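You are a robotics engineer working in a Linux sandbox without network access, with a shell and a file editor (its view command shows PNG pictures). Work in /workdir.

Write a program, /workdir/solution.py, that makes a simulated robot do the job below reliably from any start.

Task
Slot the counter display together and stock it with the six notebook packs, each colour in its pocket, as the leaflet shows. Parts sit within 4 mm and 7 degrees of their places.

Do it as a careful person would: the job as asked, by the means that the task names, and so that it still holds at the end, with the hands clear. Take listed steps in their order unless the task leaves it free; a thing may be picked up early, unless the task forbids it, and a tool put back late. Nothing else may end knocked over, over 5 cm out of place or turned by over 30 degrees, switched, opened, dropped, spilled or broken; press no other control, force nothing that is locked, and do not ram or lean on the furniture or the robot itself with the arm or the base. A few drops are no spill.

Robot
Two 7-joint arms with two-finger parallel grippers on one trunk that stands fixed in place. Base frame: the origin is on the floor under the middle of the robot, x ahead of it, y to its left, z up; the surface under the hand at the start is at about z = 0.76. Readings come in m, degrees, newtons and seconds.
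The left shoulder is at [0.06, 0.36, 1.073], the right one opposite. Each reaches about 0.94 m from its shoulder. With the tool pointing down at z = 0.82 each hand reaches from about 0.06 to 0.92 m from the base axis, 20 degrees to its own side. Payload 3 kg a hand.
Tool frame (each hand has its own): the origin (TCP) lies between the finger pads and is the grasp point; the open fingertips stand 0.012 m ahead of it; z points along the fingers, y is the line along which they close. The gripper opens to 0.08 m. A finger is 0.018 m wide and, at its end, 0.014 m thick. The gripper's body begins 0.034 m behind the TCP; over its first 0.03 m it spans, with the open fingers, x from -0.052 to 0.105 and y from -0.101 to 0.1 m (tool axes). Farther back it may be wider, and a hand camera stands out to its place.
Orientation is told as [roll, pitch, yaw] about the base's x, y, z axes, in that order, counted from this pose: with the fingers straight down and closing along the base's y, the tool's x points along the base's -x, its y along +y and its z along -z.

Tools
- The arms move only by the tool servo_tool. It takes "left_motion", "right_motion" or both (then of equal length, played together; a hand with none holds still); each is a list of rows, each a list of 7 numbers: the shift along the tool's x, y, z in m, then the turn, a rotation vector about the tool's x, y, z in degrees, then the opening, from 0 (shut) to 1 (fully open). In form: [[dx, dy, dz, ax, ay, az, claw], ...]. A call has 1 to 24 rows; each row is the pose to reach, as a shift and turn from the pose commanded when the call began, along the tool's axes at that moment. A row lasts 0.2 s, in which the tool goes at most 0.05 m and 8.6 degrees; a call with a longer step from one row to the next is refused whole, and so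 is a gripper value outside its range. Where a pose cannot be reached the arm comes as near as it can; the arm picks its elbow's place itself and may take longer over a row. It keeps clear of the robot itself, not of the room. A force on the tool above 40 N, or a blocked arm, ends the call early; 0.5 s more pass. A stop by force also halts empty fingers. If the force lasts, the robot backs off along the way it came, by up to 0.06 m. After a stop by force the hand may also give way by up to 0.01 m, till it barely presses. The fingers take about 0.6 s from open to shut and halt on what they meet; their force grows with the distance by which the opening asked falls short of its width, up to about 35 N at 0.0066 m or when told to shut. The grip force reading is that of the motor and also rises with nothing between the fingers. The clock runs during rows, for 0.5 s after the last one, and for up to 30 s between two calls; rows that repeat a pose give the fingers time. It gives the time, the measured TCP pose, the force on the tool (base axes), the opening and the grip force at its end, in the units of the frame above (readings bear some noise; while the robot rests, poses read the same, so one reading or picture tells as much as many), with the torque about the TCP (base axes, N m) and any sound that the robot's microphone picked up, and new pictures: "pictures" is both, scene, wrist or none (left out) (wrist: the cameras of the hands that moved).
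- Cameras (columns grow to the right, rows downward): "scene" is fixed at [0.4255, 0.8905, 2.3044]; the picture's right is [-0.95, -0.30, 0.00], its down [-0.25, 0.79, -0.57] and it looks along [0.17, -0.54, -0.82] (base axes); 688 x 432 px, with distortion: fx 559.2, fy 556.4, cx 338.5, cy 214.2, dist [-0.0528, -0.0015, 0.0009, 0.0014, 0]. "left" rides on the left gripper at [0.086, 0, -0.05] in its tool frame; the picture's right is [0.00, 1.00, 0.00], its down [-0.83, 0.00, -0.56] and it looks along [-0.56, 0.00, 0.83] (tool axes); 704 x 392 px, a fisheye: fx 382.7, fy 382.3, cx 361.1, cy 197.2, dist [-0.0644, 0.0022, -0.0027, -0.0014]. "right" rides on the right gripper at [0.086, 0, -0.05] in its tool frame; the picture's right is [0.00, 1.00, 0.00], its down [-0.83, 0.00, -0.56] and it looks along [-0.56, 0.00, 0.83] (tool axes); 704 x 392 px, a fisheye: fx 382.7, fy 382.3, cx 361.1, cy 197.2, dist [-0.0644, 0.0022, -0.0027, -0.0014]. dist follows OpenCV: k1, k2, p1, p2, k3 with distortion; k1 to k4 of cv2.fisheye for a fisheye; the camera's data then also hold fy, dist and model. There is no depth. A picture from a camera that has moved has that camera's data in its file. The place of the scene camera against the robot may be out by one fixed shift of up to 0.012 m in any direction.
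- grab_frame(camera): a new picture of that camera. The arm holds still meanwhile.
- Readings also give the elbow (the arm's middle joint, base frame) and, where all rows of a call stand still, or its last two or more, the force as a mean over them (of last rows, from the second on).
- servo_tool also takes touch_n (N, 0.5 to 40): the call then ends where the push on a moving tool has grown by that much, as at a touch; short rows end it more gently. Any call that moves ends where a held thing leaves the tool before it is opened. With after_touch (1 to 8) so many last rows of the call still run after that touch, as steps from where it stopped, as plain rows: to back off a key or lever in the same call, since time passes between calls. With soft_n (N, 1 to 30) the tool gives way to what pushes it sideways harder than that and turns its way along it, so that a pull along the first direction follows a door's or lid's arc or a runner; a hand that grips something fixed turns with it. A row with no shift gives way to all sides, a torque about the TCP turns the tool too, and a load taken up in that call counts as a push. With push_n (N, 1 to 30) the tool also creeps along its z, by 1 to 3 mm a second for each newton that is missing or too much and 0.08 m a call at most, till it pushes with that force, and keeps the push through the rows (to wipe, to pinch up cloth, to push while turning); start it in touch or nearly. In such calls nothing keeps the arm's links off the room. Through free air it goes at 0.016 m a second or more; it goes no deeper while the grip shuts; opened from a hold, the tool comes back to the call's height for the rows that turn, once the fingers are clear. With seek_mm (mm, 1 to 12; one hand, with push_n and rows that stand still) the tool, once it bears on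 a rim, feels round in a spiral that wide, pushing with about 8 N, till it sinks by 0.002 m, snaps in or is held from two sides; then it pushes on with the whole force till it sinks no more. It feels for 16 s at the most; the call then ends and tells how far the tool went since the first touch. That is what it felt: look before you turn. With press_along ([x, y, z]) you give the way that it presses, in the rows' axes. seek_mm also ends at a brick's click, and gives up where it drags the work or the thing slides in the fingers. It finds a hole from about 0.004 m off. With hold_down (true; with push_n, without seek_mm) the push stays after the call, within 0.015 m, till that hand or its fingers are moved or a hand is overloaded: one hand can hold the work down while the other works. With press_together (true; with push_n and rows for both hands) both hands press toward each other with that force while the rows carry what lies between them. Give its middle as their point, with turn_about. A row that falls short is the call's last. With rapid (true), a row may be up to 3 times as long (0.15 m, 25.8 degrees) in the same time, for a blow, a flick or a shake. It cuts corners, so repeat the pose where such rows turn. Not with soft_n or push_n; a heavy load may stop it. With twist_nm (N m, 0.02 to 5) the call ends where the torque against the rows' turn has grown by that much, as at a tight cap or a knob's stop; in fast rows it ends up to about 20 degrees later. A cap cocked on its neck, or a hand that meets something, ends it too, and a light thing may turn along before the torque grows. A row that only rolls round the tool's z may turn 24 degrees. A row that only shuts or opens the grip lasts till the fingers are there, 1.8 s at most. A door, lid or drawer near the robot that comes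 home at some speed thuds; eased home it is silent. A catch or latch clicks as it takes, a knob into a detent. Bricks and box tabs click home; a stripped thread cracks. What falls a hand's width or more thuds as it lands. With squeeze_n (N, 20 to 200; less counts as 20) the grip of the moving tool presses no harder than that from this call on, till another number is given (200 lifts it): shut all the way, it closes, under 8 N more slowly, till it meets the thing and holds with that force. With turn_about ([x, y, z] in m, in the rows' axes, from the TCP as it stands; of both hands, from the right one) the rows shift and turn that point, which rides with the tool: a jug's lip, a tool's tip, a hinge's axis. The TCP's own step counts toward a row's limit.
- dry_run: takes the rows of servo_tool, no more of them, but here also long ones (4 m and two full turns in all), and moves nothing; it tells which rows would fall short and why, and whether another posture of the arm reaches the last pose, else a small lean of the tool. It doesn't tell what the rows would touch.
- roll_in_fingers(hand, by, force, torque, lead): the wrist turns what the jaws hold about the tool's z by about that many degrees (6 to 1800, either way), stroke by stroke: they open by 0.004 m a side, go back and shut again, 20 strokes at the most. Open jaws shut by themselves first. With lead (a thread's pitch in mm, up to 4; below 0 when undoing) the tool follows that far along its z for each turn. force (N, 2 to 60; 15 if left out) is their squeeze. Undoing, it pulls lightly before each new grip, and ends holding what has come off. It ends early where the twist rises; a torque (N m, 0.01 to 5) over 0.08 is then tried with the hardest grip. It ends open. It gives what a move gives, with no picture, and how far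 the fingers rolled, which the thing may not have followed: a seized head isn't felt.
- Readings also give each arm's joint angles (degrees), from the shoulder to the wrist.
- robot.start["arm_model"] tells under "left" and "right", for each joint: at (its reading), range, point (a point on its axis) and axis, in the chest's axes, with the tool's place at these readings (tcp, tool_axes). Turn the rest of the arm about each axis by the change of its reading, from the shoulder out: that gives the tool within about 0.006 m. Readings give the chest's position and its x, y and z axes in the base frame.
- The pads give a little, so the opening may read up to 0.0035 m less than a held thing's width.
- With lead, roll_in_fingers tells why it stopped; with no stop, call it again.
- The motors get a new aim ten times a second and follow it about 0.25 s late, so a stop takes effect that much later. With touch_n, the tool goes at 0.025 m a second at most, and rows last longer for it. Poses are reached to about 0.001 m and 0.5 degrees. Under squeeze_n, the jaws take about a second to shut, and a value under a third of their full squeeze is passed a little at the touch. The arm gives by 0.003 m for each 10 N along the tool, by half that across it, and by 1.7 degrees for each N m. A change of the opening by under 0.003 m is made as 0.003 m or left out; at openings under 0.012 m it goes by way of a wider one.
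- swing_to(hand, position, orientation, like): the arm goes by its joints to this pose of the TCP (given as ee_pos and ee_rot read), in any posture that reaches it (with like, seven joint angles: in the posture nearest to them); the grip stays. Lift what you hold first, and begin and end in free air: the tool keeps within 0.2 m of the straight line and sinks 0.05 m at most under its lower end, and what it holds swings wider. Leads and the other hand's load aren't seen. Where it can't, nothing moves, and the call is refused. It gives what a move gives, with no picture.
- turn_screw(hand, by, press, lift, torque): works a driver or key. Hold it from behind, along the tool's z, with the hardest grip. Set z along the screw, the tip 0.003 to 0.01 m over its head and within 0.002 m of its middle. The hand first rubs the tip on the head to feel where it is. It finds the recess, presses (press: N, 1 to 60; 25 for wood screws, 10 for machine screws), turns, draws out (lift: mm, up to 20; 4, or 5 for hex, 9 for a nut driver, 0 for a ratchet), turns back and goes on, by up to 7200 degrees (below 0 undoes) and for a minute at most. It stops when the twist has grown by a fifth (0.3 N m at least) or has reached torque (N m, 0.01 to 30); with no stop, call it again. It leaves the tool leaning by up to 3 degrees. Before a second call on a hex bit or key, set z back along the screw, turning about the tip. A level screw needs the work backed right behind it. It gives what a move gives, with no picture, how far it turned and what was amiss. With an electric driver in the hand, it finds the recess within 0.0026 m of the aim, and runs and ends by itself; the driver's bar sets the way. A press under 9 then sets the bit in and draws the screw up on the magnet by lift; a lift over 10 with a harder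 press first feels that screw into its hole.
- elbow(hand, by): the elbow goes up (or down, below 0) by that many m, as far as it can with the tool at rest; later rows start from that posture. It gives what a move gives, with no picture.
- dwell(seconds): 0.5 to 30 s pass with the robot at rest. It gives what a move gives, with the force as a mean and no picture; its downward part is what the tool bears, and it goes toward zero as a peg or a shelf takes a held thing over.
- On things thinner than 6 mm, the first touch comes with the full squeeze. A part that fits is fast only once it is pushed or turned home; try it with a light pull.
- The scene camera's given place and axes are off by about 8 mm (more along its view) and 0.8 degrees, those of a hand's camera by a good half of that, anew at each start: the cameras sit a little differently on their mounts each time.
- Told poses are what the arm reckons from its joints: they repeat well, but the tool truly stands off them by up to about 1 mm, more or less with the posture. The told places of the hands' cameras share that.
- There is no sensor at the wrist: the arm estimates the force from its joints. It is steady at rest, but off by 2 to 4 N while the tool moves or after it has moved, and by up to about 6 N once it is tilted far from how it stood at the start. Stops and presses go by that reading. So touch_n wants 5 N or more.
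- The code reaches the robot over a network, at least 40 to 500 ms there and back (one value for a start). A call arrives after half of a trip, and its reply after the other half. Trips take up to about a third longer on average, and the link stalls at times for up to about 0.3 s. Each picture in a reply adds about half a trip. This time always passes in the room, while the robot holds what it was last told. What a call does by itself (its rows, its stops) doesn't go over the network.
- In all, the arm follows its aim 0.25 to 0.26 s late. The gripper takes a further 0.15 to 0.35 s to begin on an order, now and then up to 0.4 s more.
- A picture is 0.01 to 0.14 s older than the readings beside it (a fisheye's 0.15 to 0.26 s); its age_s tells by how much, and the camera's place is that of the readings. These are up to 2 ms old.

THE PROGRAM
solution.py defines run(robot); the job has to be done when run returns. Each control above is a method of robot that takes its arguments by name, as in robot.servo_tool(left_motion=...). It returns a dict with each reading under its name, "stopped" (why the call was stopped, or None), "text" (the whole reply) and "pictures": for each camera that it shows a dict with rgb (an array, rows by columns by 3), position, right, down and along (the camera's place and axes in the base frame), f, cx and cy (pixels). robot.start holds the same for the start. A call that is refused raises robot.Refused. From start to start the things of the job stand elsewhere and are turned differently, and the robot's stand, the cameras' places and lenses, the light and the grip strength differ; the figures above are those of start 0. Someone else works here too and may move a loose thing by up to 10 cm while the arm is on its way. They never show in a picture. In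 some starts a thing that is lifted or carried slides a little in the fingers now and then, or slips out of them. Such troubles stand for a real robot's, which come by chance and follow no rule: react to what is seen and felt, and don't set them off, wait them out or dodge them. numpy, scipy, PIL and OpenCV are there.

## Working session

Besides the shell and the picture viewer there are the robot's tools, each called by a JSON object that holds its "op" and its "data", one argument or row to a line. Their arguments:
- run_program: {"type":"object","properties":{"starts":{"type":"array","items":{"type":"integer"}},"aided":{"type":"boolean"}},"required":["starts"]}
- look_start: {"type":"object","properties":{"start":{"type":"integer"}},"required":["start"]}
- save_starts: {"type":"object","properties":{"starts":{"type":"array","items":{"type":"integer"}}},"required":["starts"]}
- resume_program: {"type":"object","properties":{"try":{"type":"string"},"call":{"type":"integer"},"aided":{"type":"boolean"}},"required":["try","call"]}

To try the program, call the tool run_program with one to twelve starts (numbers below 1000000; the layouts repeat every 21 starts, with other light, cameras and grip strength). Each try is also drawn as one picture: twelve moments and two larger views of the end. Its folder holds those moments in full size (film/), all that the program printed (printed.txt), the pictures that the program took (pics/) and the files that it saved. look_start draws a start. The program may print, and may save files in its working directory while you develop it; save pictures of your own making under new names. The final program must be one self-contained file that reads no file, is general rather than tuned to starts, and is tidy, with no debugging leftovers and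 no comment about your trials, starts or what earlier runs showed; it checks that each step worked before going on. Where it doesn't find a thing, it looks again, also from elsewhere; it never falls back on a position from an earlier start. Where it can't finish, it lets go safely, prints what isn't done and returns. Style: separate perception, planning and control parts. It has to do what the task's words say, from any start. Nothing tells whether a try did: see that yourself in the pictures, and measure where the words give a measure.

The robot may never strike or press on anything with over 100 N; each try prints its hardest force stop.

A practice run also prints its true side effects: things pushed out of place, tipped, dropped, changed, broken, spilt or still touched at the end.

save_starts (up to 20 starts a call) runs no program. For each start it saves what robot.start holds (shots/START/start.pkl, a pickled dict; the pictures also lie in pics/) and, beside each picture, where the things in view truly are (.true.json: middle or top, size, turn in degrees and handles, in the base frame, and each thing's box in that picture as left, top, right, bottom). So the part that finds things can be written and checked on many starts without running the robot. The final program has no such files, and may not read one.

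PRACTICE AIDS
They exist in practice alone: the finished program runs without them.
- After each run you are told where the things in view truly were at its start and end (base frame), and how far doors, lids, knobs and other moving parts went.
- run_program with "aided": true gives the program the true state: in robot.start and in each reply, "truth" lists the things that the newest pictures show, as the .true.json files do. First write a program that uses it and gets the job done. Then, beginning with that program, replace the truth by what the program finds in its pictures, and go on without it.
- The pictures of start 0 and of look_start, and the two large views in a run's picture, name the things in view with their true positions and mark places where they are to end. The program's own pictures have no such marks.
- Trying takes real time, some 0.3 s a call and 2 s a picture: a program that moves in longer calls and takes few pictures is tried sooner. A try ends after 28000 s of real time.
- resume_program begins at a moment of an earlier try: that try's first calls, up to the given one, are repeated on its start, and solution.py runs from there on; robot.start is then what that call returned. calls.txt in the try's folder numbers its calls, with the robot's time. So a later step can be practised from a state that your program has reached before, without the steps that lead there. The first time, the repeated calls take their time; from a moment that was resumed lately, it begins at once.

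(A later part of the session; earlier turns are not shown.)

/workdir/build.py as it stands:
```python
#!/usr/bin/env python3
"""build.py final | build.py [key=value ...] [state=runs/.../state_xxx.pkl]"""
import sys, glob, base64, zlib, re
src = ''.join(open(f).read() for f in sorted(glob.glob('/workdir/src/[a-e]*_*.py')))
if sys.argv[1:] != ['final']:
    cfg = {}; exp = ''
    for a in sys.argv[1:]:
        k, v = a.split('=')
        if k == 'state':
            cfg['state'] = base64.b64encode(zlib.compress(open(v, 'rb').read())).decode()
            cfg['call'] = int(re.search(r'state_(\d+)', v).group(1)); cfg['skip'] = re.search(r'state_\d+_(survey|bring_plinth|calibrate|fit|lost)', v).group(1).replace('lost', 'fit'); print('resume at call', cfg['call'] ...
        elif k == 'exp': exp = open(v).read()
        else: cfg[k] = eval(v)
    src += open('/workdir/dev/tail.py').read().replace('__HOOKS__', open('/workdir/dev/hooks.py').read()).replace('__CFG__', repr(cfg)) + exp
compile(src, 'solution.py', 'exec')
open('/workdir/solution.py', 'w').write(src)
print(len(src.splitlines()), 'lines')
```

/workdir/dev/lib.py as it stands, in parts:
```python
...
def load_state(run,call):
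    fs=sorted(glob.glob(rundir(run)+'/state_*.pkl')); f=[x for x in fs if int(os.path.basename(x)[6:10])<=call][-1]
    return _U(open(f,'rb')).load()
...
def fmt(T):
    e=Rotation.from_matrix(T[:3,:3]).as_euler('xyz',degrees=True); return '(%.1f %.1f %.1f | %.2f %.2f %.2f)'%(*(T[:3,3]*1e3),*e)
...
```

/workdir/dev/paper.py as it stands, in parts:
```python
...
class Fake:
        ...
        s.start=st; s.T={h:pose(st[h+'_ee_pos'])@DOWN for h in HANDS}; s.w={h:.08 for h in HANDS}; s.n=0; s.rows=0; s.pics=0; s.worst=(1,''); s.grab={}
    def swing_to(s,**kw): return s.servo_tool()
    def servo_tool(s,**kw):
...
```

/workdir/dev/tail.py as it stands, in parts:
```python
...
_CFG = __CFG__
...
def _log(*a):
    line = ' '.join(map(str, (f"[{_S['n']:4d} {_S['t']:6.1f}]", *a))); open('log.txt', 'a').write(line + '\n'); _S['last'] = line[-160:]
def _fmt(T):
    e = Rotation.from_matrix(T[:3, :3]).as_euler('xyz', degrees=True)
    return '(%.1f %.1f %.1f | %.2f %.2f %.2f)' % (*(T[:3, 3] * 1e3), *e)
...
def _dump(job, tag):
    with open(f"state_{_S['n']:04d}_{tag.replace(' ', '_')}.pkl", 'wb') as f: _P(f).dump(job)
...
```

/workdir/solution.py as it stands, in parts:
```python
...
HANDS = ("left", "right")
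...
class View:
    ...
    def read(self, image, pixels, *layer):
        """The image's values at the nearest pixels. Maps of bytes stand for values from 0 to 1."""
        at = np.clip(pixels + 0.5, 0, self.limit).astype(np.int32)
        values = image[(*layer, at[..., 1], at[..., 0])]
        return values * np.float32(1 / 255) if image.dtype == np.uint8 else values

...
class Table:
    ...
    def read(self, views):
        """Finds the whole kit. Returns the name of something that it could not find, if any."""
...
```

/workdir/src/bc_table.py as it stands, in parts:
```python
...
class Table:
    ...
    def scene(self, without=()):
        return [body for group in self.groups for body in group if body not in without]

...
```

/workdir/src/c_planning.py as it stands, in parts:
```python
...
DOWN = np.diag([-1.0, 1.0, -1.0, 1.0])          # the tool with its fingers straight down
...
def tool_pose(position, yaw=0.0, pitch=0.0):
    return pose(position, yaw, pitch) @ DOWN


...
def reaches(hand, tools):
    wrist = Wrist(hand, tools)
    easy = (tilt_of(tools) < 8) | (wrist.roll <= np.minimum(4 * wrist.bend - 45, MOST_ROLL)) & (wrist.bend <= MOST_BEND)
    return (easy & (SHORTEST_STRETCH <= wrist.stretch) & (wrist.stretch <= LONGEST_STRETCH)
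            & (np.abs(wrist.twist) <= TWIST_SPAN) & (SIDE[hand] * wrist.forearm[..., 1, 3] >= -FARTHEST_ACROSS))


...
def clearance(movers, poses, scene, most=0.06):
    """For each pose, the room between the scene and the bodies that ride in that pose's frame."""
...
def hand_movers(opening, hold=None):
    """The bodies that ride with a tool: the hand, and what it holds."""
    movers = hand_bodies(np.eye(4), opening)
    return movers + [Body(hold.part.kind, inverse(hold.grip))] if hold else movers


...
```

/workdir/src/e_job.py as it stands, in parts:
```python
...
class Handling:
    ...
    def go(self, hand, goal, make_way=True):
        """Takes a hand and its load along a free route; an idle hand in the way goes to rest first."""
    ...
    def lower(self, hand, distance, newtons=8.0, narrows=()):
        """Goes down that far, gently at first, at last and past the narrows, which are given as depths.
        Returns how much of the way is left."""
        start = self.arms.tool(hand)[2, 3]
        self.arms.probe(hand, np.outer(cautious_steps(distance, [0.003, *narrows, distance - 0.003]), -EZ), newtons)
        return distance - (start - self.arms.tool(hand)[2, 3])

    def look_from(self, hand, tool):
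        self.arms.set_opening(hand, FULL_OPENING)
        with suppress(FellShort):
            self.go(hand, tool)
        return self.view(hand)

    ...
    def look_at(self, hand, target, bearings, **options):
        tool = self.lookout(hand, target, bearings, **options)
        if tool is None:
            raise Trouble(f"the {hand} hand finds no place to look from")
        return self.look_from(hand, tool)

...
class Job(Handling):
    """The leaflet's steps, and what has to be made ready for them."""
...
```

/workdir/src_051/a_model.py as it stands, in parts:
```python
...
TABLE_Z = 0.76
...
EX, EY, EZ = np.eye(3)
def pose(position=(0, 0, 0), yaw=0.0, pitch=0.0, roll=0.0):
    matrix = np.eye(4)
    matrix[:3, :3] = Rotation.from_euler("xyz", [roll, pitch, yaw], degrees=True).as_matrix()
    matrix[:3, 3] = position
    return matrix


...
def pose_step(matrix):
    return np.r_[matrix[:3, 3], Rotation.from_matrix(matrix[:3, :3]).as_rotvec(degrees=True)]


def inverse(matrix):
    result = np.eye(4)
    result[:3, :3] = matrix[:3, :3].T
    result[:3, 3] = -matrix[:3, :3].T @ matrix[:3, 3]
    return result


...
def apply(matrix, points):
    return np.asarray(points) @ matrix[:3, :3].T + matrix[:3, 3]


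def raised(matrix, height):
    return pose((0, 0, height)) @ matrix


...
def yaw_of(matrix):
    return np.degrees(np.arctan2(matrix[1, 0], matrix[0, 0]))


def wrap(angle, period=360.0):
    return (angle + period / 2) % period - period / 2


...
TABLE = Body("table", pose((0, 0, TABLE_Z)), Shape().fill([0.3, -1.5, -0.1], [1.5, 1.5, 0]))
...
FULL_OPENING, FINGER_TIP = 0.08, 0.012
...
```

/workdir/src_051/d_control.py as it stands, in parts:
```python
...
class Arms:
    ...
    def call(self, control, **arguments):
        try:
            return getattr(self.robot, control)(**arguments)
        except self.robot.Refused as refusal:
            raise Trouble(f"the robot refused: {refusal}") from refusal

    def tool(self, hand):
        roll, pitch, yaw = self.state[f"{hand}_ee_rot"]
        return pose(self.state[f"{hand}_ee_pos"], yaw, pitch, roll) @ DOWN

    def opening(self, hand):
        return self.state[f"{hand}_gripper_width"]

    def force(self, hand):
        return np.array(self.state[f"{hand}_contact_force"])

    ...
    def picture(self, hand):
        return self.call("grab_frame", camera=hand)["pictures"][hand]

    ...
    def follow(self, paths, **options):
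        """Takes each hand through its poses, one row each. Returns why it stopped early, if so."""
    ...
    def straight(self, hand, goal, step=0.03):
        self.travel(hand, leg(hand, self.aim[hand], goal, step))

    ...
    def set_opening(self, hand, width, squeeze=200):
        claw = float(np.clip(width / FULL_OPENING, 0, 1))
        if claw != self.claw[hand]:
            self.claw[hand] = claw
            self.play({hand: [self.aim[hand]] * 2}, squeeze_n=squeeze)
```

```bash
cd /workdir && cat dev/x_pinch.py; grep -n "def raise_up" -A32 src_pinch/e_job.py | head -60; for r in 046 047 048 049 050; do echo "## $r"; grep -v "unwind\|confirm" runs/${r}_start13/log.txt | sed 's/  */ /g; s/servo_tool //; s/Q \[[^]]*\] \[[^]]*\]//' | cut -c1-190 | tail -16; done
```

```text
def _work(s):
    t, arms = s.table, s.arms
    part = t.lost.pop(); t.loose.append([part]); part.pose = pose((0.5432, -0.3468, 0.775), -45.18, 0, 90)
    s.locate(part, [s.overlook(part)], 0.02)
    pinches, way, place = plan_raise(part, t.scene())
    pinches = {h: (raised(tool, -0.004), out) for h, (tool, out) in pinches.items()}
    def move(shifts, outward=0.0, **options):
        return arms.follow({hand: [pose(shift + outward * share * out) @ arms.aim[hand]
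                                   for shift, share in zip(shifts, np.linspace(0, 1, len(shifts) + 1)[1:])]
                            for hand, (_, out) in pinches.items()}, **options)
    s.hover({hand: pose(PINCH_GAP * out) @ tool for hand, (tool, out) in pinches.items()})
    move(np.linspace(-0.005, -0.05, 10)[:, None] * EZ, touch_n=10)
    move(np.zeros((16, 3)), -PINCH_GAP - 0.005, touch_n=8)
    move(np.zeros((2, 3)), -_CFG['squeeze'])
    back = unit(way[1] * (1, 1, 0)); r, h = 0.1 - PINCH_INSET, 0.015
    arc = [back * (r - r * np.cos(a) + h * np.sin(a)) + EZ * (r * np.sin(a) + h * np.cos(a) - h) for a in np.radians(np.linspace(0, 90, _CFG['rows'] + 1)[1:])]
    arms.follow({hand: [pose(shift) @ arms.aim[hand] for shift in arc + arc[-1:]] + [pose(arc[-1] + k * out) @ arms.aim[hand] for k in (0.004, 0.009, 0.015)] for hand, (_, out) in pinches.items()})
    for h in HANDS: arms.picture(h)
    move(np.outer((0.01, 0.03, 0.05), EZ))
    raise _Done
Job.work = _work
## 046
[ 42 104.2] weight?
[ 42 104.2] TRIAL 3 0.006 0.006 1 1 (464.0 -501.1 801.8 | 0.00 -3.00 134.82)
[ 47 114.8] . {'touch_n': 6} STOP row 9 (right hand): the force on the tool passed its limit a r [ 0.4645 -0.5008 0.802 ] F[3.1, -0.6, 0.8] w0.0796
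[ 47 114.8] lower 16.0 left 8.4
[ 48 117.0] . {} STOP row 6 (right hand): the force on the tool passed its limit a r [ 0.4933 -0.5254 0.7976] F[1.8, 0.7, -0.5] w0.0796
[ 48 117.0] done stopped in row 6 (right hand): the force on the tool passed its limit at 43 N (the readings are from after the stop); the commanded pose is now the measured one F [-0.8 -1.1
[ 53 128.6] SLIP/LOST red pack (543.2 -346.8 775.0 | 90.00 0.00 -45.18)
[ 66 151.1] FOUND red pack 4 (537.8 -358.1 775.0 | 90.00 0.00 -32.22) rel (394.5 -199.7 15.0 | 90.00 -0.00 58.72) sup 0.76
[ 66 151.1] RESULT (537.8 -358.1 775.0 | 90.00 0.00 -32.22)
[ 66 151.1] TRIAL 3 0.004 0.007 1 1 (496.9 -527.3 801.7 | 0.00 -3.00 147.78)
[ 71 167.9] . {'touch_n': 6} STOP row 12 (right hand): touch r [ 0.4971 -0.5269 0.8016] F[2.0, -1.4, -0.4] w0.0796
[ 71 167.9] lower 16.0 left 7.0
[ 72 169.4] done None F [-0.3 -0.1 0.7]
[ 77 181.8] RESULT (534.3 -356.2 775.0 | 90.00 -0.00 -30.95)
[ 83 190.9] end; cpu 7
## 047
[ 42 104.2] weight?
[ 42 104.2] TRIAL 15 0.008 0.005 1 1 (464.3 -501.5 801.3 | 0.00 -15.00 134.82)
[ 47 115.3] . {'touch_n': 6} STOP row 11 (right hand): touch r [ 0.4654 -0.5018 0.8011] F[2.2, 0.5, 1.6] w0.0796
[ 47 115.3] lower 16.0 left 7.6
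[ 48 117.3] done None F [-0.5 0.5 0.7]
[ 53 129.1] RESULT (542.7 -345.7 775.0 | 90.00 -0.00 -45.00)
[ 53 129.1] EXC Traceback (most recent call last):
 File "solution.py", line 3165, in run
 File "solution.py", line 3010, in run
 File "solution.py", line 3192, in _work
TypeError: 'NoneType' object is not callable
[ 53 129.1] end; cpu 0
## 048
[ 168 396.9] . {} r [ 0.4141 -0.3939 1.0849] F[2.3, -0.8, 0.7] w0.08
[ 170 399.3] . {} r [ 0.3793 -0.57 1.0607] F[2.1, 0.1, -0.1] w0.08
[ 171 401.2] . {'squeeze_n': 200} l [0.3801 0.5699 1.0598] F[-0.8, -0.7, 0.8] w0.0796
[ 172 406.4] . {} l [ 0.3929 -0.2804 1.0593] F[-0.4, 0.7, 1.0] w0.0796
[ 173 407.3] . {} l [ 0.3924 -0.2805 1.0379] F[1.1, 0.3, 2.7] w0.0796
[ 174 407.3] FOUND red pack 4 (545.6 -343.9 775.0 | 90.00 0.00 -44.10) rel (380.2 -192.1 15.0 | 90.00 -0.00 46.84) sup 0.78
[ 174 407.3] RESULT (545.6 -343.9 775.0 | 90.00 0.00 -44.10)
[ 175 414.1] . {} l [ 0.3927 -0.2805 1.0777] F[1.0, 1.3, -1.0] w0.0796
[ 176 415.5] . {} l [ 0.3928 -0.2802 1.1083] F[-0.9, -0.9, -1.8] w0.0796
[ 177 416.8] . {} r [ 0.3795 -0.5691 1.1003] F[2.2, 0.9, -3.6] w0.08
[ 178 417.9] . {} r [ 0.3796 -0.5698 1.1304] F[2.3, 0.8, -0.9] w0.08
[ 179 423.9] . {} l [0.3788 0.569 1.1098] F[-0.8, -1.3, -1.4] w0.0796
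[ 180 425.7] . {} l [0.3784 0.5696 1.0615] F[-0.4, 0.5, 0.7] w0.0796
[ 181 426.9] . {} l [0.3803 0.5698 1.0595] F[-1.1, 0.6, 1.0] w0.0796
[ 182 428.3] . {} r [ 0.3796 -0.5703 1.0609] F[1.5, -0.9, -0.4] w0.08
[ 182 428.3] end; cpu 21
## 049
[ 61 147.6] . {} l [ 0.5226 -0.3118 0.8033] F[5.7, 5.2, -0.9] w0.0 r [ 0.4225 -0.4484 0.7997] F[-2.5, -4.2, -0.6] w0.0
[ 61 147.6] two hands 3  F [ 5.7 5.2 -0.9] [-2.5 -4.2 -0.6] miss 3.2 1.9
[ 64 149.6] . {} l [ 0.5264 -0.3199 0.8224] F[-0.3, -0.4, 0.6] w0.0 r [ 0.4298 -0.4523 0.818 ] F[3.9, 0.0, 0.1] w0.0
[ 64 149.6] two hands 3  F [-0.3 -0.4 0.6] [3.9 0. 0.1] miss 0.3 0.7
[ 67 151.8] . {} l [ 0.5314 -0.3255 0.8413] F[-0.1, 0.6, -0.5] w0.0 r [ 0.4358 -0.4579 0.837 ] F[2.9, -1.5, 1.7] w0.0
[ 67 151.8] two hands 3  F [-0.1 0.6 -0.5] [ 2.9 -1.5 1.7] miss 0.8 1.0
[ 70 153.9] . {} l [ 0.537 -0.3315 0.8598] F[-0.5, -0.3, -0.3] w0.0 r [ 0.4411 -0.4643 0.8549] F[3.0, 0.0, 1.2] w0.0
[ 70 153.9] two hands 3  F [-0.5 -0.3 -0.3] [3. 0. 1.2] miss 0.9 0.5
[ 73 156.0] . {} l [ 0.5376 -0.3316 0.849 ] F[-1.4, -1.8, 0.8] w0.0 r [ 0.4411 -0.464 0.844 ] F[2.7, -0.3, -0.1] w0.0
[ 73 156.0] two hands 3  F [-1.4 -1.8 0.8] [ 2.7 -0.3 -0.1] miss 0.8 0.8
[ 74 157.9] . {} l [ 0.547 -0.3224 0.8488] F[-1.0, -1.2, 0.7] w0.0 r [ 0.4319 -0.4738 0.844 ] F[3.3, 0.4, 0.2] w0.0
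[ 74 157.9] two hands 6  F [-1. -1.2 0.7] [3.3 0.4 0.2] miss 0.9 0.9
[ 77 160.2] . {} l [ 0.547 -0.322 0.8984] F[0.1, -0.8, 1.1] w0.0 r [ 0.4311 -0.4733 0.8937] F[2.8, 2.2, 1.4] w0.0
[ 77 160.2] two hands 3  F [ 0.1 -0.8 1.1] [2.8 2.2 1.4] miss 0.4 0.6
[ 77 160.2] DEV STOP
[ 77 160.2] end; cpu 1
## 050
[ 52 129.9] . {} l [ 0.5279 -0.2958 0.8314] F[1.1, 1.0, 1.5] w0.0
[ 53 131.8] . {'squeeze_n': 200} r [ 0.3801 -0.5701 1.0604] F[1.5, 0.4, 0.3] w0.0
[ 54 137.0] . {} r [ 0.404 -0.4545 1.0216] F[2.6, 0.1, 1.7] w0.0
[ 55 139.2] . {} r [ 0.4048 -0.4554 0.8266] F[2.0, -0.3, 1.7] w0.0
[ 56 142.3] . {'touch_n': 10} STOP row 10 (right hand): touch l [ 0.5278 -0.296 0.7813] F[0.5, 0.5, 0.8] w0.0 r [ 0.4048 -0.4545 0.7769] F[3.1, -1.0, 1.7] w0.0
[ 56 142.3] two hands 10  F [0.5 0.5 0.8] [ 3.1 -1. 1.7] miss 0.6 0.9
[ 57 146.2] . {'touch_n': 8} l [ 0.5194 -0.3045 0.7813] F[6.1, 6.2, 2.1] w0.0 r [ 0.4137 -0.4459 0.777 ] F[-1.6, -6.1, 0.6] w0.0
[ 57 146.2] two hands 16  F [6.1 6.2 2.1] [-1.6 -6.1 0.6] miss 4.1 3.6
[ 58 147.4] . {} l [ 0.5199 -0.3048 0.7808] F[13.1, 13.7, 2.2] w0.0 r [ 0.4149 -0.444 0.7769] F[-8.1, -14.7, -0.6] w0.0
[ 58 147.4] two hands 2  F [13.1 13.7 2.2] [ -8.1 -14.7 -0.6] miss 11.2 8.4
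[ 59 149.0] . {} l [ 0.5413 -0.3415 0.8395] F[1.0, -1.7, -0.3] w0.0 r [ 0.4661 -0.484 0.8428] F[1.4, 1.8, 1.1] w0.0
[ 59 149.0] two hands 8  F [ 1. -1.7 -0.3] [1.4 1.8 1.1] miss 57.8 35.9
[ 62 151.1] . {} l [ 0.5409 -0.3418 0.8884] F[-0.3, 1.1, 0.0] w0.0 r [ 0.4662 -0.4845 0.8931] F[3.3, -0.2, -0.8] w0.0
[ 62 151.1] two hands 3  F [-0.3 1.1 0. ] [ 3.3 -0.2 -0.8] miss 58.2 35.4
[ 62 151.1] DEV STOP
[ 62 151.1] end; cpu 0
```

```bash
cd /workdir && ls runs/042_start13/*.pkl; grep -o "_CFG = {[^}]*}" runs/050_start13/solution.py | sed "s/'state': '[^']*'//" | cut -c1-200; python - <<'EOF'
exec(open('/workdir/dev/lib.py').read())
job=load_state('042_start13',45); t=job.table
for g in t.groups: print(g[0].kind,fmt(g[0].pose),len(g))
print(t.lost,[fmt(job.arms.aim[h]) for h in HANDS])
EOF
head -50 runs/050_start13/calls.txt | tail -12 | cut -c1-150; ls runs/049_start13/pics | tail -22
```

```text
runs/042_start13/state_0000_survey.pkl
runs/042_start13/state_0042_lost.pkl
runs/042_start13/state_0079_lost.pkl
_CFG = {'goon': 1, 'verbose': 1, , 'call': 42, 'skip': 'fit', 'squeeze': 0.007, 'rows': 4}
plinth (743.9 33.1 760.0 | -0.00 0.00 -90.94) 1
board rack (729.5 391.2 760.0 | -0.00 -0.00 -86.88) 9
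pack rack (714.7 -285.4 760.0 | -0.00 0.00 -81.18) 6
post stand (952.4 -271.8 760.0 | 0.00 0.00 73.52) 3
tall riser (537.0 -161.9 760.0 | 0.00 0.00 139.33) 1
low riser (562.3 47.9 760.0 | -0.00 0.00 84.53) 1
tall riser (470.3 73.7 760.0 | -0.00 -0.00 14.08) 1
low riser (507.6 159.4 760.0 | -0.00 -0.00 19.96) 1
[<__main__.Body object at 0x7ff3f029cb90>] ['(413.2 -263.6 1039.5 | -180.00 0.03 129.97)', '(379.9 -570.0 1059.9 | 179.97 -0.03 -179.97)']
39 96.3 s grab_frame
40 98.7 s servo_tool
41 104.0 s servo_tool
42 104.2 s grab_frame
43 109.7 s servo_tool
44 111.8 s servo_tool
45 112.1 s grab_frame
46 113.4 s servo_tool
47 115.1 s swing_to
48 117.3 s servo_tool
49 119.4 s swing_to
50 121.3 s servo_tool
079_right.json
079_right.png
081_left.json
081_left.png
082_right.json
082_right.png
084_left.json
084_left.png
085_right.json
085_right.png
087_left.json
087_left.png
088_right.json
088_right.png
091_left.json
091_left.png
092_right.json
092_right.png
095_left.json
095_left.png
096_right.json
096_right.png
```

```bash
cd /workdir && cat > dev/x_wall.py <<'EOF'

def _work(s):
    t, arms = s.table, s.arms
    part = t.lost.pop(); t.loose.append([part]); part.pose = pose((0.5432, -0.3468, 0.775), -45.18, 0, 90)
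    hand, rack = 'right', t.racks[1][0]
    wall = rack.pose @ pose((0.05, -0.083, 0), -90)        # x out of the wall
    def finger(point, yaw): return tool_pose(point + FINGER_TIP * EZ, yaw) @ pose((0.009, 0, 0))
    # push it square to the wall
    arms.set_opening(hand, 0)
    out = -part.pose[:3, 0] * np.sign(part.pose[0, 0]); y0 = np.degrees(np.arctan2(-out[1], -out[0])); y1 = yaw_of(wall) + 180
    a = (part.middle + 0.045 * out) * (1, 1, 0) + (TABLE_Z + 0.004) * EZ
    b = apply(wall, (0.085, 0, 0.004))
    s.go(hand, raised(finger(a + 0.01 * out, y0), 0.05)); s.lower(hand, 0.05)
    n = 30; pts = [a + 0.01 * out + (b - a - 0.01 * out) * k / n for k in range(1, n + 1)]
    r = arms.follow({hand: [finger(p, y0 + wrap(y1 - y0) * min(1, k / 20)) for k, p in enumerate(pts)]}, touch_n=7)
    _log('pushed', r, _fmt(inverse(wall) @ arms.tool(hand) @ DOWN), arms.force(hand))
    s.look_at('left', apply(wall, (0.05, 0, 0.03)), (80, 65, 95), distances=(0.4, 0.45, 0.5), slants=((35, 12), (45, 0)))
    arms.picture(hand)
    raise _Done
Job.work = _work
EOF
python build.py goon=1 verbose=1 state=runs/042_start13/state_0042_lost.pkl exp=dev/x_wall.py
```

```text
resume at call 42
3149 lines
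```

{"op": "resume_program", "data": {
  "try": "042_start13",
  "call": 42,
  "aided": true
}}

```text
start 13: the program ran to its end; ended at 144 s after 15 calls; force stops 0; side effects: none; picture: runs/052_start13/film.png
truly, at the start (base frame, m): display plinth middle [0.747, 0.031, 0.773], turned -91.0 degrees; stepped side panel middle [0.753, 0.398, 0.842], turned -87.0 degrees; stepped side panel middle [0.793, 0.4, 0.842], turned -87.0 degrees; stepped side panel middle [0.832, 0.402, 0.842], turned -87.0 degrees; price board middle [0.593, 0.38, 0.788], turned -87.0 degrees; low cross board middle [0.673, 0.385, 0.803], turned -87.0 degrees; high cross board middle [0.713, 0.387, 0.818], turned -87.0 degrees; tall cross board middle [0.873, 0.395, 0.833], turned -87.0 degrees; low riser middle [0.566, 0.045, 0.775], turned 84.0 degrees; low riser middle [0.511, 0.157, 0.775], turned 20.0 degrees; tall riser middle [0.54, -0.163, 0.79], turned -40.0 degrees; tall riser middle [0.474, 0.071, 0.79], turned 14.0 degrees; blue notebook pack middle [0.724, -0.351, 0.839], turned -81.0 degrees; orange notebook pack middle [0.764, -0.214, 0.839], turned -81.0 degrees; red notebook pack middle [0.645, -0.232, 0.839], turned -81.0 degrees; green notebook pack middle [0.783, -0.342, 0.839], turned -81.0 degrees
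truly, at the end (base frame, m): display plinth middle [0.747, 0.031, 0.773], turned -91.0 degrees; stepped side panel middle [0.753, 0.398, 0.842], turned -87.0 degrees; stepped side panel middle [0.793, 0.4, 0.842], turned -87.0 degrees; stepped side panel middle [0.832, 0.402, 0.842], turned -87.0 degrees; price board middle [0.593, 0.38, 0.788], turned -87.0 degrees; low cross board middle [0.673, 0.385, 0.803], turned -87.0 degrees; high cross board middle [0.713, 0.387, 0.818], turned -87.0 degrees; tall cross board middle [0.873, 0.395, 0.833], turned -87.0 degrees; low riser middle [0.566, 0.045, 0.775], turned 84.0 degrees; low riser middle [0.511, 0.157, 0.775], turned 20.0 degrees; tall riser middle [0.54, -0.163, 0.79], turned -40.0 degrees; tall riser middle [0.474, 0.071, 0.79], turned 14.0 degrees; blue notebook pack middle [0.724, -0.351, 0.839], turned -81.0 degrees; orange notebook pack middle [0.764, -0.214, 0.839], turned -81.0 degrees; red notebook pack middle [0.52, -0.42, 0.775], turned -47.0 degrees; green notebook pack middle [0.783, -0.342, 0.839], turned -81.0 degrees
[  57  144.0] DEV STOP
```

```bash
cd /workdir; cat runs/052_start13/log.txt | sed 's/  */ /g; s/servo_tool //' | cut -c1-200; cat dev/pic.py; ls runs/052_start13/pics | tail -4
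```

```text
[ 43 106.3] . {'squeeze_n': 200} r [ 0.3795 -0.5699 1.0598] F[2.5, -0.5, 0.6] w0.0
[ 44 111.5] . {} l [0.3793 0.5703 1.0607] F[0.3, -1.9, 0.1] w0.08
[ 45 115.0] . {} r [ 0.4465 -0.3524 0.8267] F[3.6, -1.8, -0.3] w0.0
[ 46 120.1] . {'touch_n': 8.0} r [ 0.4467 -0.353 0.7788] F[2.0, -0.8, 0.1] w0.0
[ 47 121.2] . {'touch_n': 8.0} r [ 0.4466 -0.3528 0.7768] F[1.8, -0.8, 0.7] w0.0
[ 47 121.2] lower 50.0 left 0.1
[ 48 124.7] . {'touch_n': 7} STOP row 13 (right hand): touch r [ 0.4845 -0.3575 0.7761] F[1.6, 0.3, -0.5] w0.0
[ 48 124.7] pushed stopped in row 13 (right hand): the force on the tool changed by as much as was asked; the commanded pose now lies on the row's line, as far along as the tool got (155.6 -14.1 16.1 
[ 49 129.5] . {} l [ 0.5503 -0.1258 0.9878] F[0.5, -0.1, 1.0] w0.08
[ 52 131.5] . {} l [ 0.5498 -0.1167 1.0263] F[0.0, -0.5, -0.8] w0.08
[ 53 132.8] . {} l [ 0.5494 -0.1175 1.0573] F[0.0, 1.3, -1.6] w0.08
[ 54 134.2] . {} r [ 0.4839 -0.3574 0.8156] F[2.5, 0.8, -1.5] w0.0
[ 55 135.5] . {} r [ 0.4846 -0.3579 0.846 ] F[2.4, -0.4, 0.2] w0.0
[ 56 140.1] . {} l [0.3799 0.5704 1.0598] F[0.3, -1.4, -0.3] w0.08
[ 57 144.0] . {} r [ 0.3815 -0.5701 1.0593] F[2.2, -0.1, 1.0] w0.0
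[ 57 144.0] DEV STOP
[ 57 144.0] end; cpu 0
"""pic.py RUN out.png call [call ...]  -> montage of the pictures that these grab_frame calls took (wrist pictures turned upright)"""
import sys, glob, os, cv2, numpy as np
run, out, calls = sys.argv[1], sys.argv[2], [int(c) for c in sys.argv[3:]]
d = glob.glob(f'/workdir/runs/{run}*')[0]
files = sorted((f for f in glob.glob(d + '/pics/*.png') if not os.path.basename(f).startswith('000_')), key=lambda f: int(os.path.basename(f).split('_')[0]))
grabs = [int(l.split()[0]) for l in open(d + '/calls.txt') if 'grab_frame' in l]
n = min(len(files), len(grabs)); files, grabs = files[-n:], grabs[-n:]
ims = []
for c in calls:
    i = int(np.argmin([abs(g - c) for g in grabs])); im = cv2.imread(files[i]); print(grabs[i], files[i])
    if 'scene' not in files[i]: im = np.ascontiguousarray(im[::-1, ::-1])
    ims.append(cv2.resize(im, (704, 392)))
nc = 1 if len(ims) == 1 else 2
while len(ims) % nc: ims.append(ims[0] * 0)
cv2.imwrite(out, np.vstack([np.hstack(ims[i:i + nc]) for i in range(0, len(ims), nc)]))
066_left.json
066_left.png
067_right.json
067_right.png
```

```bash
cd /workdir && cat > dev/x_wall.py <<'EOF'

def _work(s):
    t, arms = s.table, s.arms
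    part = t.lost.pop(); t.loose.append([part]); part.pose = pose((0.5432, -0.3468, 0.775), -45.18, 0, 90)
    hand, rack = 'right', t.racks[1][0]
    wall = rack.pose @ pose((0.05, -0.083, 0), -90)        # x out of the wall
    def finger(point, yaw): return tool_pose(point + FINGER_TIP * EZ, yaw) @ pose((0.009, 0, 0))
    arms.set_opening(hand, 0)
    out = -part.pose[:3, 0] * np.sign(part.pose[0, 0]); y0 = np.degrees(np.arctan2(-out[1], -out[0])); y1 = yaw_of(wall) + 180
    a = (part.middle + 0.045 * out) * (1, 1, 0) + (TABLE_Z + 0.004) * EZ
    s.go(hand, raised(finger(a + 0.01 * out, y0), 0.05)); s.lower(hand, 0.05)
    b = apply(wall, (0.095, 0, 0.004)); a = a + 0.01 * out
    n = 24
    for k0 in range(0, n, 4):
        r = arms.follow({hand: [finger(a + (b - a) * k / n, y0 + wrap(y1 - y0) * min(1, k / 16)) for k in range(k0 + 1, k0 + 5)]})
    _log('pushed', r, _fmt(inverse(wall) @ arms.tool(hand) @ DOWN), arms.force(hand))
    arms.picture(hand)
    s.look_at('left', apply(wall, (0.05, 0, 0.03)), (80, 65, 95), distances=(0.4, 0.45, 0.5), slants=((35, 12), (45, 0)))
    _dump(s, 'lost')
    raise _Done
Job.work = _work
EOF
python build.py goon=1 verbose=1 state=runs/042_start13/state_0042_lost.pkl exp=dev/x_wall.py
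```

```text
resume at call 42
3150 lines
```

{"op": "resume_program", "data": {
  "try": "042_start13",
  "call": 42,
  "aided": true
}}

```text
start 13: the program ran to its end; ended at 151 s after 20 calls; force stops 0; side effects: none; picture: runs/053_start13/film.png
truly, at the start (base frame, m): display plinth middle [0.747, 0.031, 0.773], turned -91.0 degrees; stepped side panel middle [0.753, 0.398, 0.842], turned -87.0 degrees; stepped side panel middle [0.793, 0.4, 0.842], turned -87.0 degrees; stepped side panel middle [0.832, 0.402, 0.842], turned -87.0 degrees; price board middle [0.593, 0.38, 0.788], turned -87.0 degrees; low cross board middle [0.673, 0.385, 0.803], turned -87.0 degrees; high cross board middle [0.713, 0.387, 0.818], turned -87.0 degrees; tall cross board middle [0.873, 0.395, 0.833], turned -87.0 degrees; low riser middle [0.566, 0.045, 0.775], turned 84.0 degrees; low riser middle [0.511, 0.157, 0.775], turned 20.0 degrees; tall riser middle [0.54, -0.163, 0.79], turned -40.0 degrees; tall riser middle [0.474, 0.071, 0.79], turned 14.0 degrees; blue notebook pack middle [0.724, -0.351, 0.839], turned -81.0 degrees; orange notebook pack middle [0.764, -0.214, 0.839], turned -81.0 degrees; red notebook pack middle [0.645, -0.232, 0.839], turned -81.0 degrees; green notebook pack middle [0.783, -0.342, 0.839], turned -81.0 degrees
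truly, at the end (base frame, m): display plinth middle [0.747, 0.031, 0.773], turned -91.0 degrees; stepped side panel middle [0.753, 0.398, 0.842], turned -87.0 degrees; stepped side panel middle [0.793, 0.4, 0.842], turned -87.0 degrees; stepped side panel middle [0.832, 0.402, 0.842], turned -87.0 degrees; price board middle [0.593, 0.38, 0.788], turned -87.0 degrees; low cross board middle [0.673, 0.385, 0.803], turned -87.0 degrees; high cross board middle [0.713, 0.387, 0.818], turned -87.0 degrees; tall cross board middle [0.873, 0.395, 0.833], turned -87.0 degrees; low riser middle [0.566, 0.045, 0.775], turned 84.0 degrees; low riser middle [0.511, 0.157, 0.775], turned 20.0 degrees; tall riser middle [0.54, -0.163, 0.79], turned -40.0 degrees; tall riser middle [0.474, 0.071, 0.79], turned 14.0 degrees; blue notebook pack middle [0.724, -0.351, 0.839], turned -81.0 degrees; orange notebook pack middle [0.764, -0.214, 0.839], turned -81.0 degrees; red notebook pack middle [0.546, -0.445, 0.775], turned -55.0 degrees; green notebook pack middle [0.783, -0.342, 0.839], turned -81.0 degrees
[  62  150.5] DEV STOP
```

```bash
cd /workdir && cat runs/053_start13/log.txt | sed 's/  */ /g; s/servo_tool //' | cut -c1-200; python dev/pic.py 053_start13 v/a.png 54 56
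```

```text
[ 43 106.3] . {'squeeze_n': 200} r [ 0.3793 -0.5697 1.0596] F[2.5, -0.5, 0.6] w0.0
[ 44 111.5] . {} l [0.3794 0.5704 1.0604] F[0.3, -1.9, 0.1] w0.08
[ 45 115.0] . {} r [ 0.4467 -0.3525 0.8266] F[3.6, -1.8, -0.3] w0.0
[ 46 120.1] . {'touch_n': 8.0} r [ 0.4465 -0.353 0.7785] F[1.4, -0.8, 0.2] w0.0
[ 47 121.2] . {'touch_n': 8.0} r [ 0.4466 -0.353 0.7764] F[1.7, -1.3, 0.7] w0.0
[ 47 121.2] lower 50.0 left -0.2
[ 48 122.8] . {} r [ 0.4604 -0.3554 0.7762] F[2.7, 1.4, -0.5] w0.0
[ 49 124.3] . {} r [ 0.4755 -0.3582 0.7764] F[1.4, 0.8, 0.1] w0.0
[ 50 126.0] . {} r [ 0.4908 -0.3598 0.776 ] F[0.8, 0.8, 1.5] w0.0
[ 51 127.5] . {} r [ 0.5064 -0.3625 0.7763] F[0.2, 1.3, 0.3] w0.0
[ 52 129.2] . {} r [ 0.5224 -0.3632 0.7765] F[1.0, 0.4, 1.1] w0.0
[ 53 130.9] . {} r [ 0.5373 -0.3631 0.776 ] F[2.0, 0.6, -0.5] w0.0
[ 53 130.9] pushed None (104.3 -0.5 16.0 | -0.30 -0.00 179.98) [ 2. 0.6 -0.5]
[ 55 136.0] . {} l [ 0.5497 -0.1261 0.9867] F[-0.2, -1.5, 1.8] w0.08
[ 57 137.7] . {} l [ 0.5488 -0.1176 1.027 ] F[-0.2, -0.1, 0.1] w0.08
[ 58 139.0] . {} l [ 0.5486 -0.1175 1.0562] F[0.5, 0.5, -1.6] w0.08
[ 59 140.3] . {} r [ 0.5379 -0.3638 0.8155] F[2.3, 0.3, -0.2] w0.0
[ 60 141.7] . {} r [ 0.5379 -0.3633 0.8458] F[2.4, -0.9, -0.8] w0.0
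[ 61 146.4] . {} l [0.3809 0.571 1.0597] F[0.9, -0.6, -1.4] w0.08
[ 62 150.5] . {} r [ 0.381 -0.5705 1.0599] F[3.0, 1.0, 0.0] w0.0
[ 62 150.5] DEV STOP
[ 62 150.5] end; cpu 0
54 /workdir/runs/053_start13/pics/071_right.png
56 /workdir/runs/053_start13/pics/074_left.png
```

View /workdir/v/a.png

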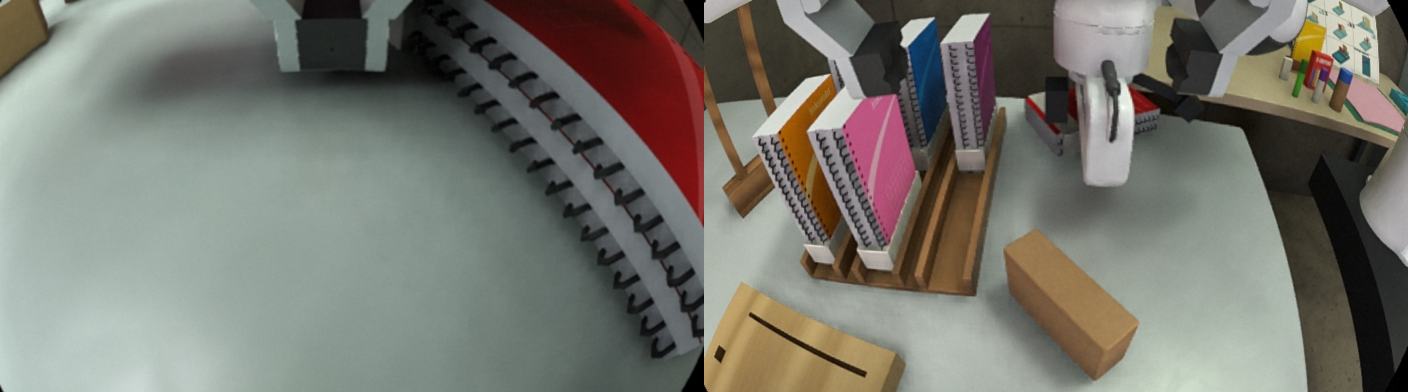

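```bash
cd /workdir && cat > dev/x_wall.py <<'EOF'

def _work(s):
    t, arms = s.table, s.arms
    part = t.lost.pop(); t.loose.append([part]); part.pose = pose((0.5432, -0.3468, 0.775), -45.18, 0, 90)
    hand = 'right'
    rho, press, slide, shut = _CFG.get('rho', 14), _CFG.get('press', 0.004), _CFG.get('slide', 0.012), _CFG.get('shut', 0.009)
    L, th = 0.093, 0.0295
    a = th - 0.08 * np.sin(np.radians(rho))
    out = _CFG.get('side', -1) * part.pose[:3, 0] * np.sign(part.pose[0, 0])
    F = pose((part.middle - out * (L - 0.045)) * (1, 1, 0) + TABLE_Z * EZ, np.degrees(np.arctan2(out[1], out[0])))
    def tool(theta, yaw, w=0.08, dx=0.0, dz=0.0):
        A = F @ pose((dx, 0, dz)) @ pose(pitch=-theta) @ pose((L, 0, a))
        return A @ pose(pitch=rho + max(0, theta - _CFG.get('last', 55))) @ tool_pose((-w / 2, 0, FINGER_TIP), yaw)
    yaws = [y for y in (90, -90) if reaches(hand, np.array([tool(k, y) for k in range(0, 91, 10)])).all()]
    _log('yaws', yaws, [round(clearance(hand_movers(0.08), [tool(k, y) for k in range(0, 91, 10)], [TABLE, *t.scene(without=[part])]).min(), 4) for y in (90, -90)])
    yaw = yaws[0]
    s.look_from(hand, tool(0, yaw, dx=0.004, dz=0.04))
    watch = _CFG.get('watch')
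    if watch: s.look_at('left', part.middle, (60, 45, 75), distances=(0.36, 0.4, 0.45, 0.5), slants=((35, 12), (45, 0)))
    arms.straight(hand, tool(0, yaw, dx=0.004, dz=0.006))
    s.lower(hand, 0.012, 6)
    dz = (arms.tool(hand) - tool(0, yaw))[2, 3]; _log('dz', dz)
    f0 = arms.force(hand)
    def rows(poses, ws):
        motion = [[*pose_step(inverse(arms.aim[hand]) @ p).tolist(), w / 0.08] for p, w in zip(poses, ws)]
        arms.state = arms.call('servo_tool', **{hand + '_motion': motion}); arms.claw[hand] = ws[-1] / 0.08
        arms.aim[hand] = arms.tool(hand) if arms.state['stopped'] else poses[-1]
        _log('   F', ((arms.force(hand) - f0) @ F[:3, :3]).round(1), 'w', arms.opening(hand), 'grip', arms.state[hand + '_gripper_force'], 'lag', ((arms.tool(hand) - poses[-1])[:3, 3] @ F[:3, :3] * 1e3).round(1))
        arms.picture('left' if watch else hand)
    rows([tool(0, yaw, dx=d, dz=dz + 0.001) for d in (0.002, 0, -0.001)], [0.08] * 3)
    rows([tool(0, yaw, dx=-0.001, dz=dz - press)] * 2 + [tool(0, yaw, 0.076, dx=-0.001, dz=dz - press)] * 3, [0.08] * 2 + [0.076] * 3)
    def at(theta):
        w = 0.076 - np.interp(theta, (0, 40), (0, shut - 0.004))
        return tool(theta, yaw, w, -0.001 - np.interp(theta, (0, 25), (0, slide)), dz - press * np.interp(theta, (45, 70), (1, 0.6))), w
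    for angles in _CFG['angles']:
        rows(*zip(*[at(k) for k in angles]))
    arms.straight(hand, raised(arms.aim[hand], 0.04), 0.01); arms.picture(hand)
    _dump(s, 'lost')
    raise _Done
Job.work = _work
EOF
python build.py goon=1 state=runs/042_start13/state_0042_lost.pkl exp=dev/x_wall.py watch=1 "angles=[(3,7,11,15),(20,25,30),(35,40,45),(50,55,60),(65,70,75),(80,85,88)]"
```

```text
resume at call 42
3169 lines
```

{"op": "resume_program", "data": {
  "try": "042_start13",
  "call": 42,
  "aided": true
}}

```text
start 13: the program ran to its end; ended at 118 s after 8 calls; force stops 0; side effects: none; picture: runs/054_start13/film.png
truly, at the start (base frame, m): display plinth middle [0.747, 0.031, 0.773], turned -91.0 degrees; stepped side panel middle [0.753, 0.398, 0.842], turned -87.0 degrees; stepped side panel middle [0.793, 0.4, 0.842], turned -87.0 degrees; stepped side panel middle [0.832, 0.402, 0.842], turned -87.0 degrees; price board middle [0.593, 0.38, 0.788], turned -87.0 degrees; low cross board middle [0.673, 0.385, 0.803], turned -87.0 degrees; high cross board middle [0.713, 0.387, 0.818], turned -87.0 degrees; tall cross board middle [0.873, 0.395, 0.833], turned -87.0 degrees; low riser middle [0.566, 0.045, 0.775], turned 84.0 degrees; low riser middle [0.511, 0.157, 0.775], turned 20.0 degrees; tall riser middle [0.54, -0.163, 0.79], turned -40.0 degrees; tall riser middle [0.474, 0.071, 0.79], turned 14.0 degrees; blue notebook pack middle [0.724, -0.351, 0.839], turned -81.0 degrees; orange notebook pack middle [0.764, -0.214, 0.839], turned -81.0 degrees; red notebook pack middle [0.645, -0.232, 0.839], turned -81.0 degrees; green notebook pack middle [0.783, -0.342, 0.839], turned -81.0 degrees
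truly, at the end (base frame, m): display plinth middle [0.747, 0.031, 0.773], turned -91.0 degrees; stepped side panel middle [0.753, 0.398, 0.842], turned -87.0 degrees; stepped side panel middle [0.793, 0.4, 0.842], turned -87.0 degrees; stepped side panel middle [0.832, 0.402, 0.842], turned -87.0 degrees; price board middle [0.593, 0.38, 0.788], turned -87.0 degrees; low cross board middle [0.673, 0.385, 0.803], turned -87.0 degrees; high cross board middle [0.713, 0.387, 0.818], turned -87.0 degrees; tall cross board middle [0.873, 0.395, 0.833], turned -87.0 degrees; low riser middle [0.566, 0.045, 0.775], turned 84.0 degrees; low riser middle [0.511, 0.157, 0.775], turned 20.0 degrees; tall riser middle [0.54, -0.163, 0.79], turned -40.0 degrees; tall riser middle [0.474, 0.071, 0.79], turned 14.0 degrees; blue notebook pack middle [0.724, -0.351, 0.839], turned -81.0 degrees; orange notebook pack middle [0.764, -0.214, 0.839], turned -81.0 degrees; red notebook pack middle [0.491, -0.399, 0.775], turned -45.0 degrees; green notebook pack middle [0.783, -0.342, 0.839], turned -81.0 degrees
):
  File "solution.py", line 3124, in run
  File "solution.py", line 2964, in run
  File "solution.py", line 3145, in _work
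IndexError: list index out of range
```

```bash
cd /workdir && cat runs/054_start13/log.txt | sed 's/  */ /g; s/servo_tool //' | cut -c1-200; python dev/pic.py 054_start13 v/a.png $(grep grab runs/054_start13/calls.txt | awk '{print $1}' | tail -8)
```

```text
[ 42 104.2] yaws [] [np.float64(0.006), np.float64(0.006)]
[ 50 118.1] EXC Traceback (most recent call last):
 File "solution.py", line 3124, in run
 File "solution.py", line 2964, in run
 File "solution.py", line 3145, in _work
IndexError: list index out of range
[ 50 118.1] end; cpu 0
42 /workdir/runs/054_start13/pics/056_left.png
42 /workdir/runs/054_start13/pics/056_left.png
42 /workdir/runs/054_start13/pics/056_left.png
42 /workdir/runs/054_start13/pics/056_left.png
42 /workdir/runs/054_start13/pics/056_left.png
42 /workdir/runs/054_start13/pics/056_left.png
42 /workdir/runs/054_start13/pics/056_left.png
42 /workdir/runs/054_start13/pics/056_left.png
```

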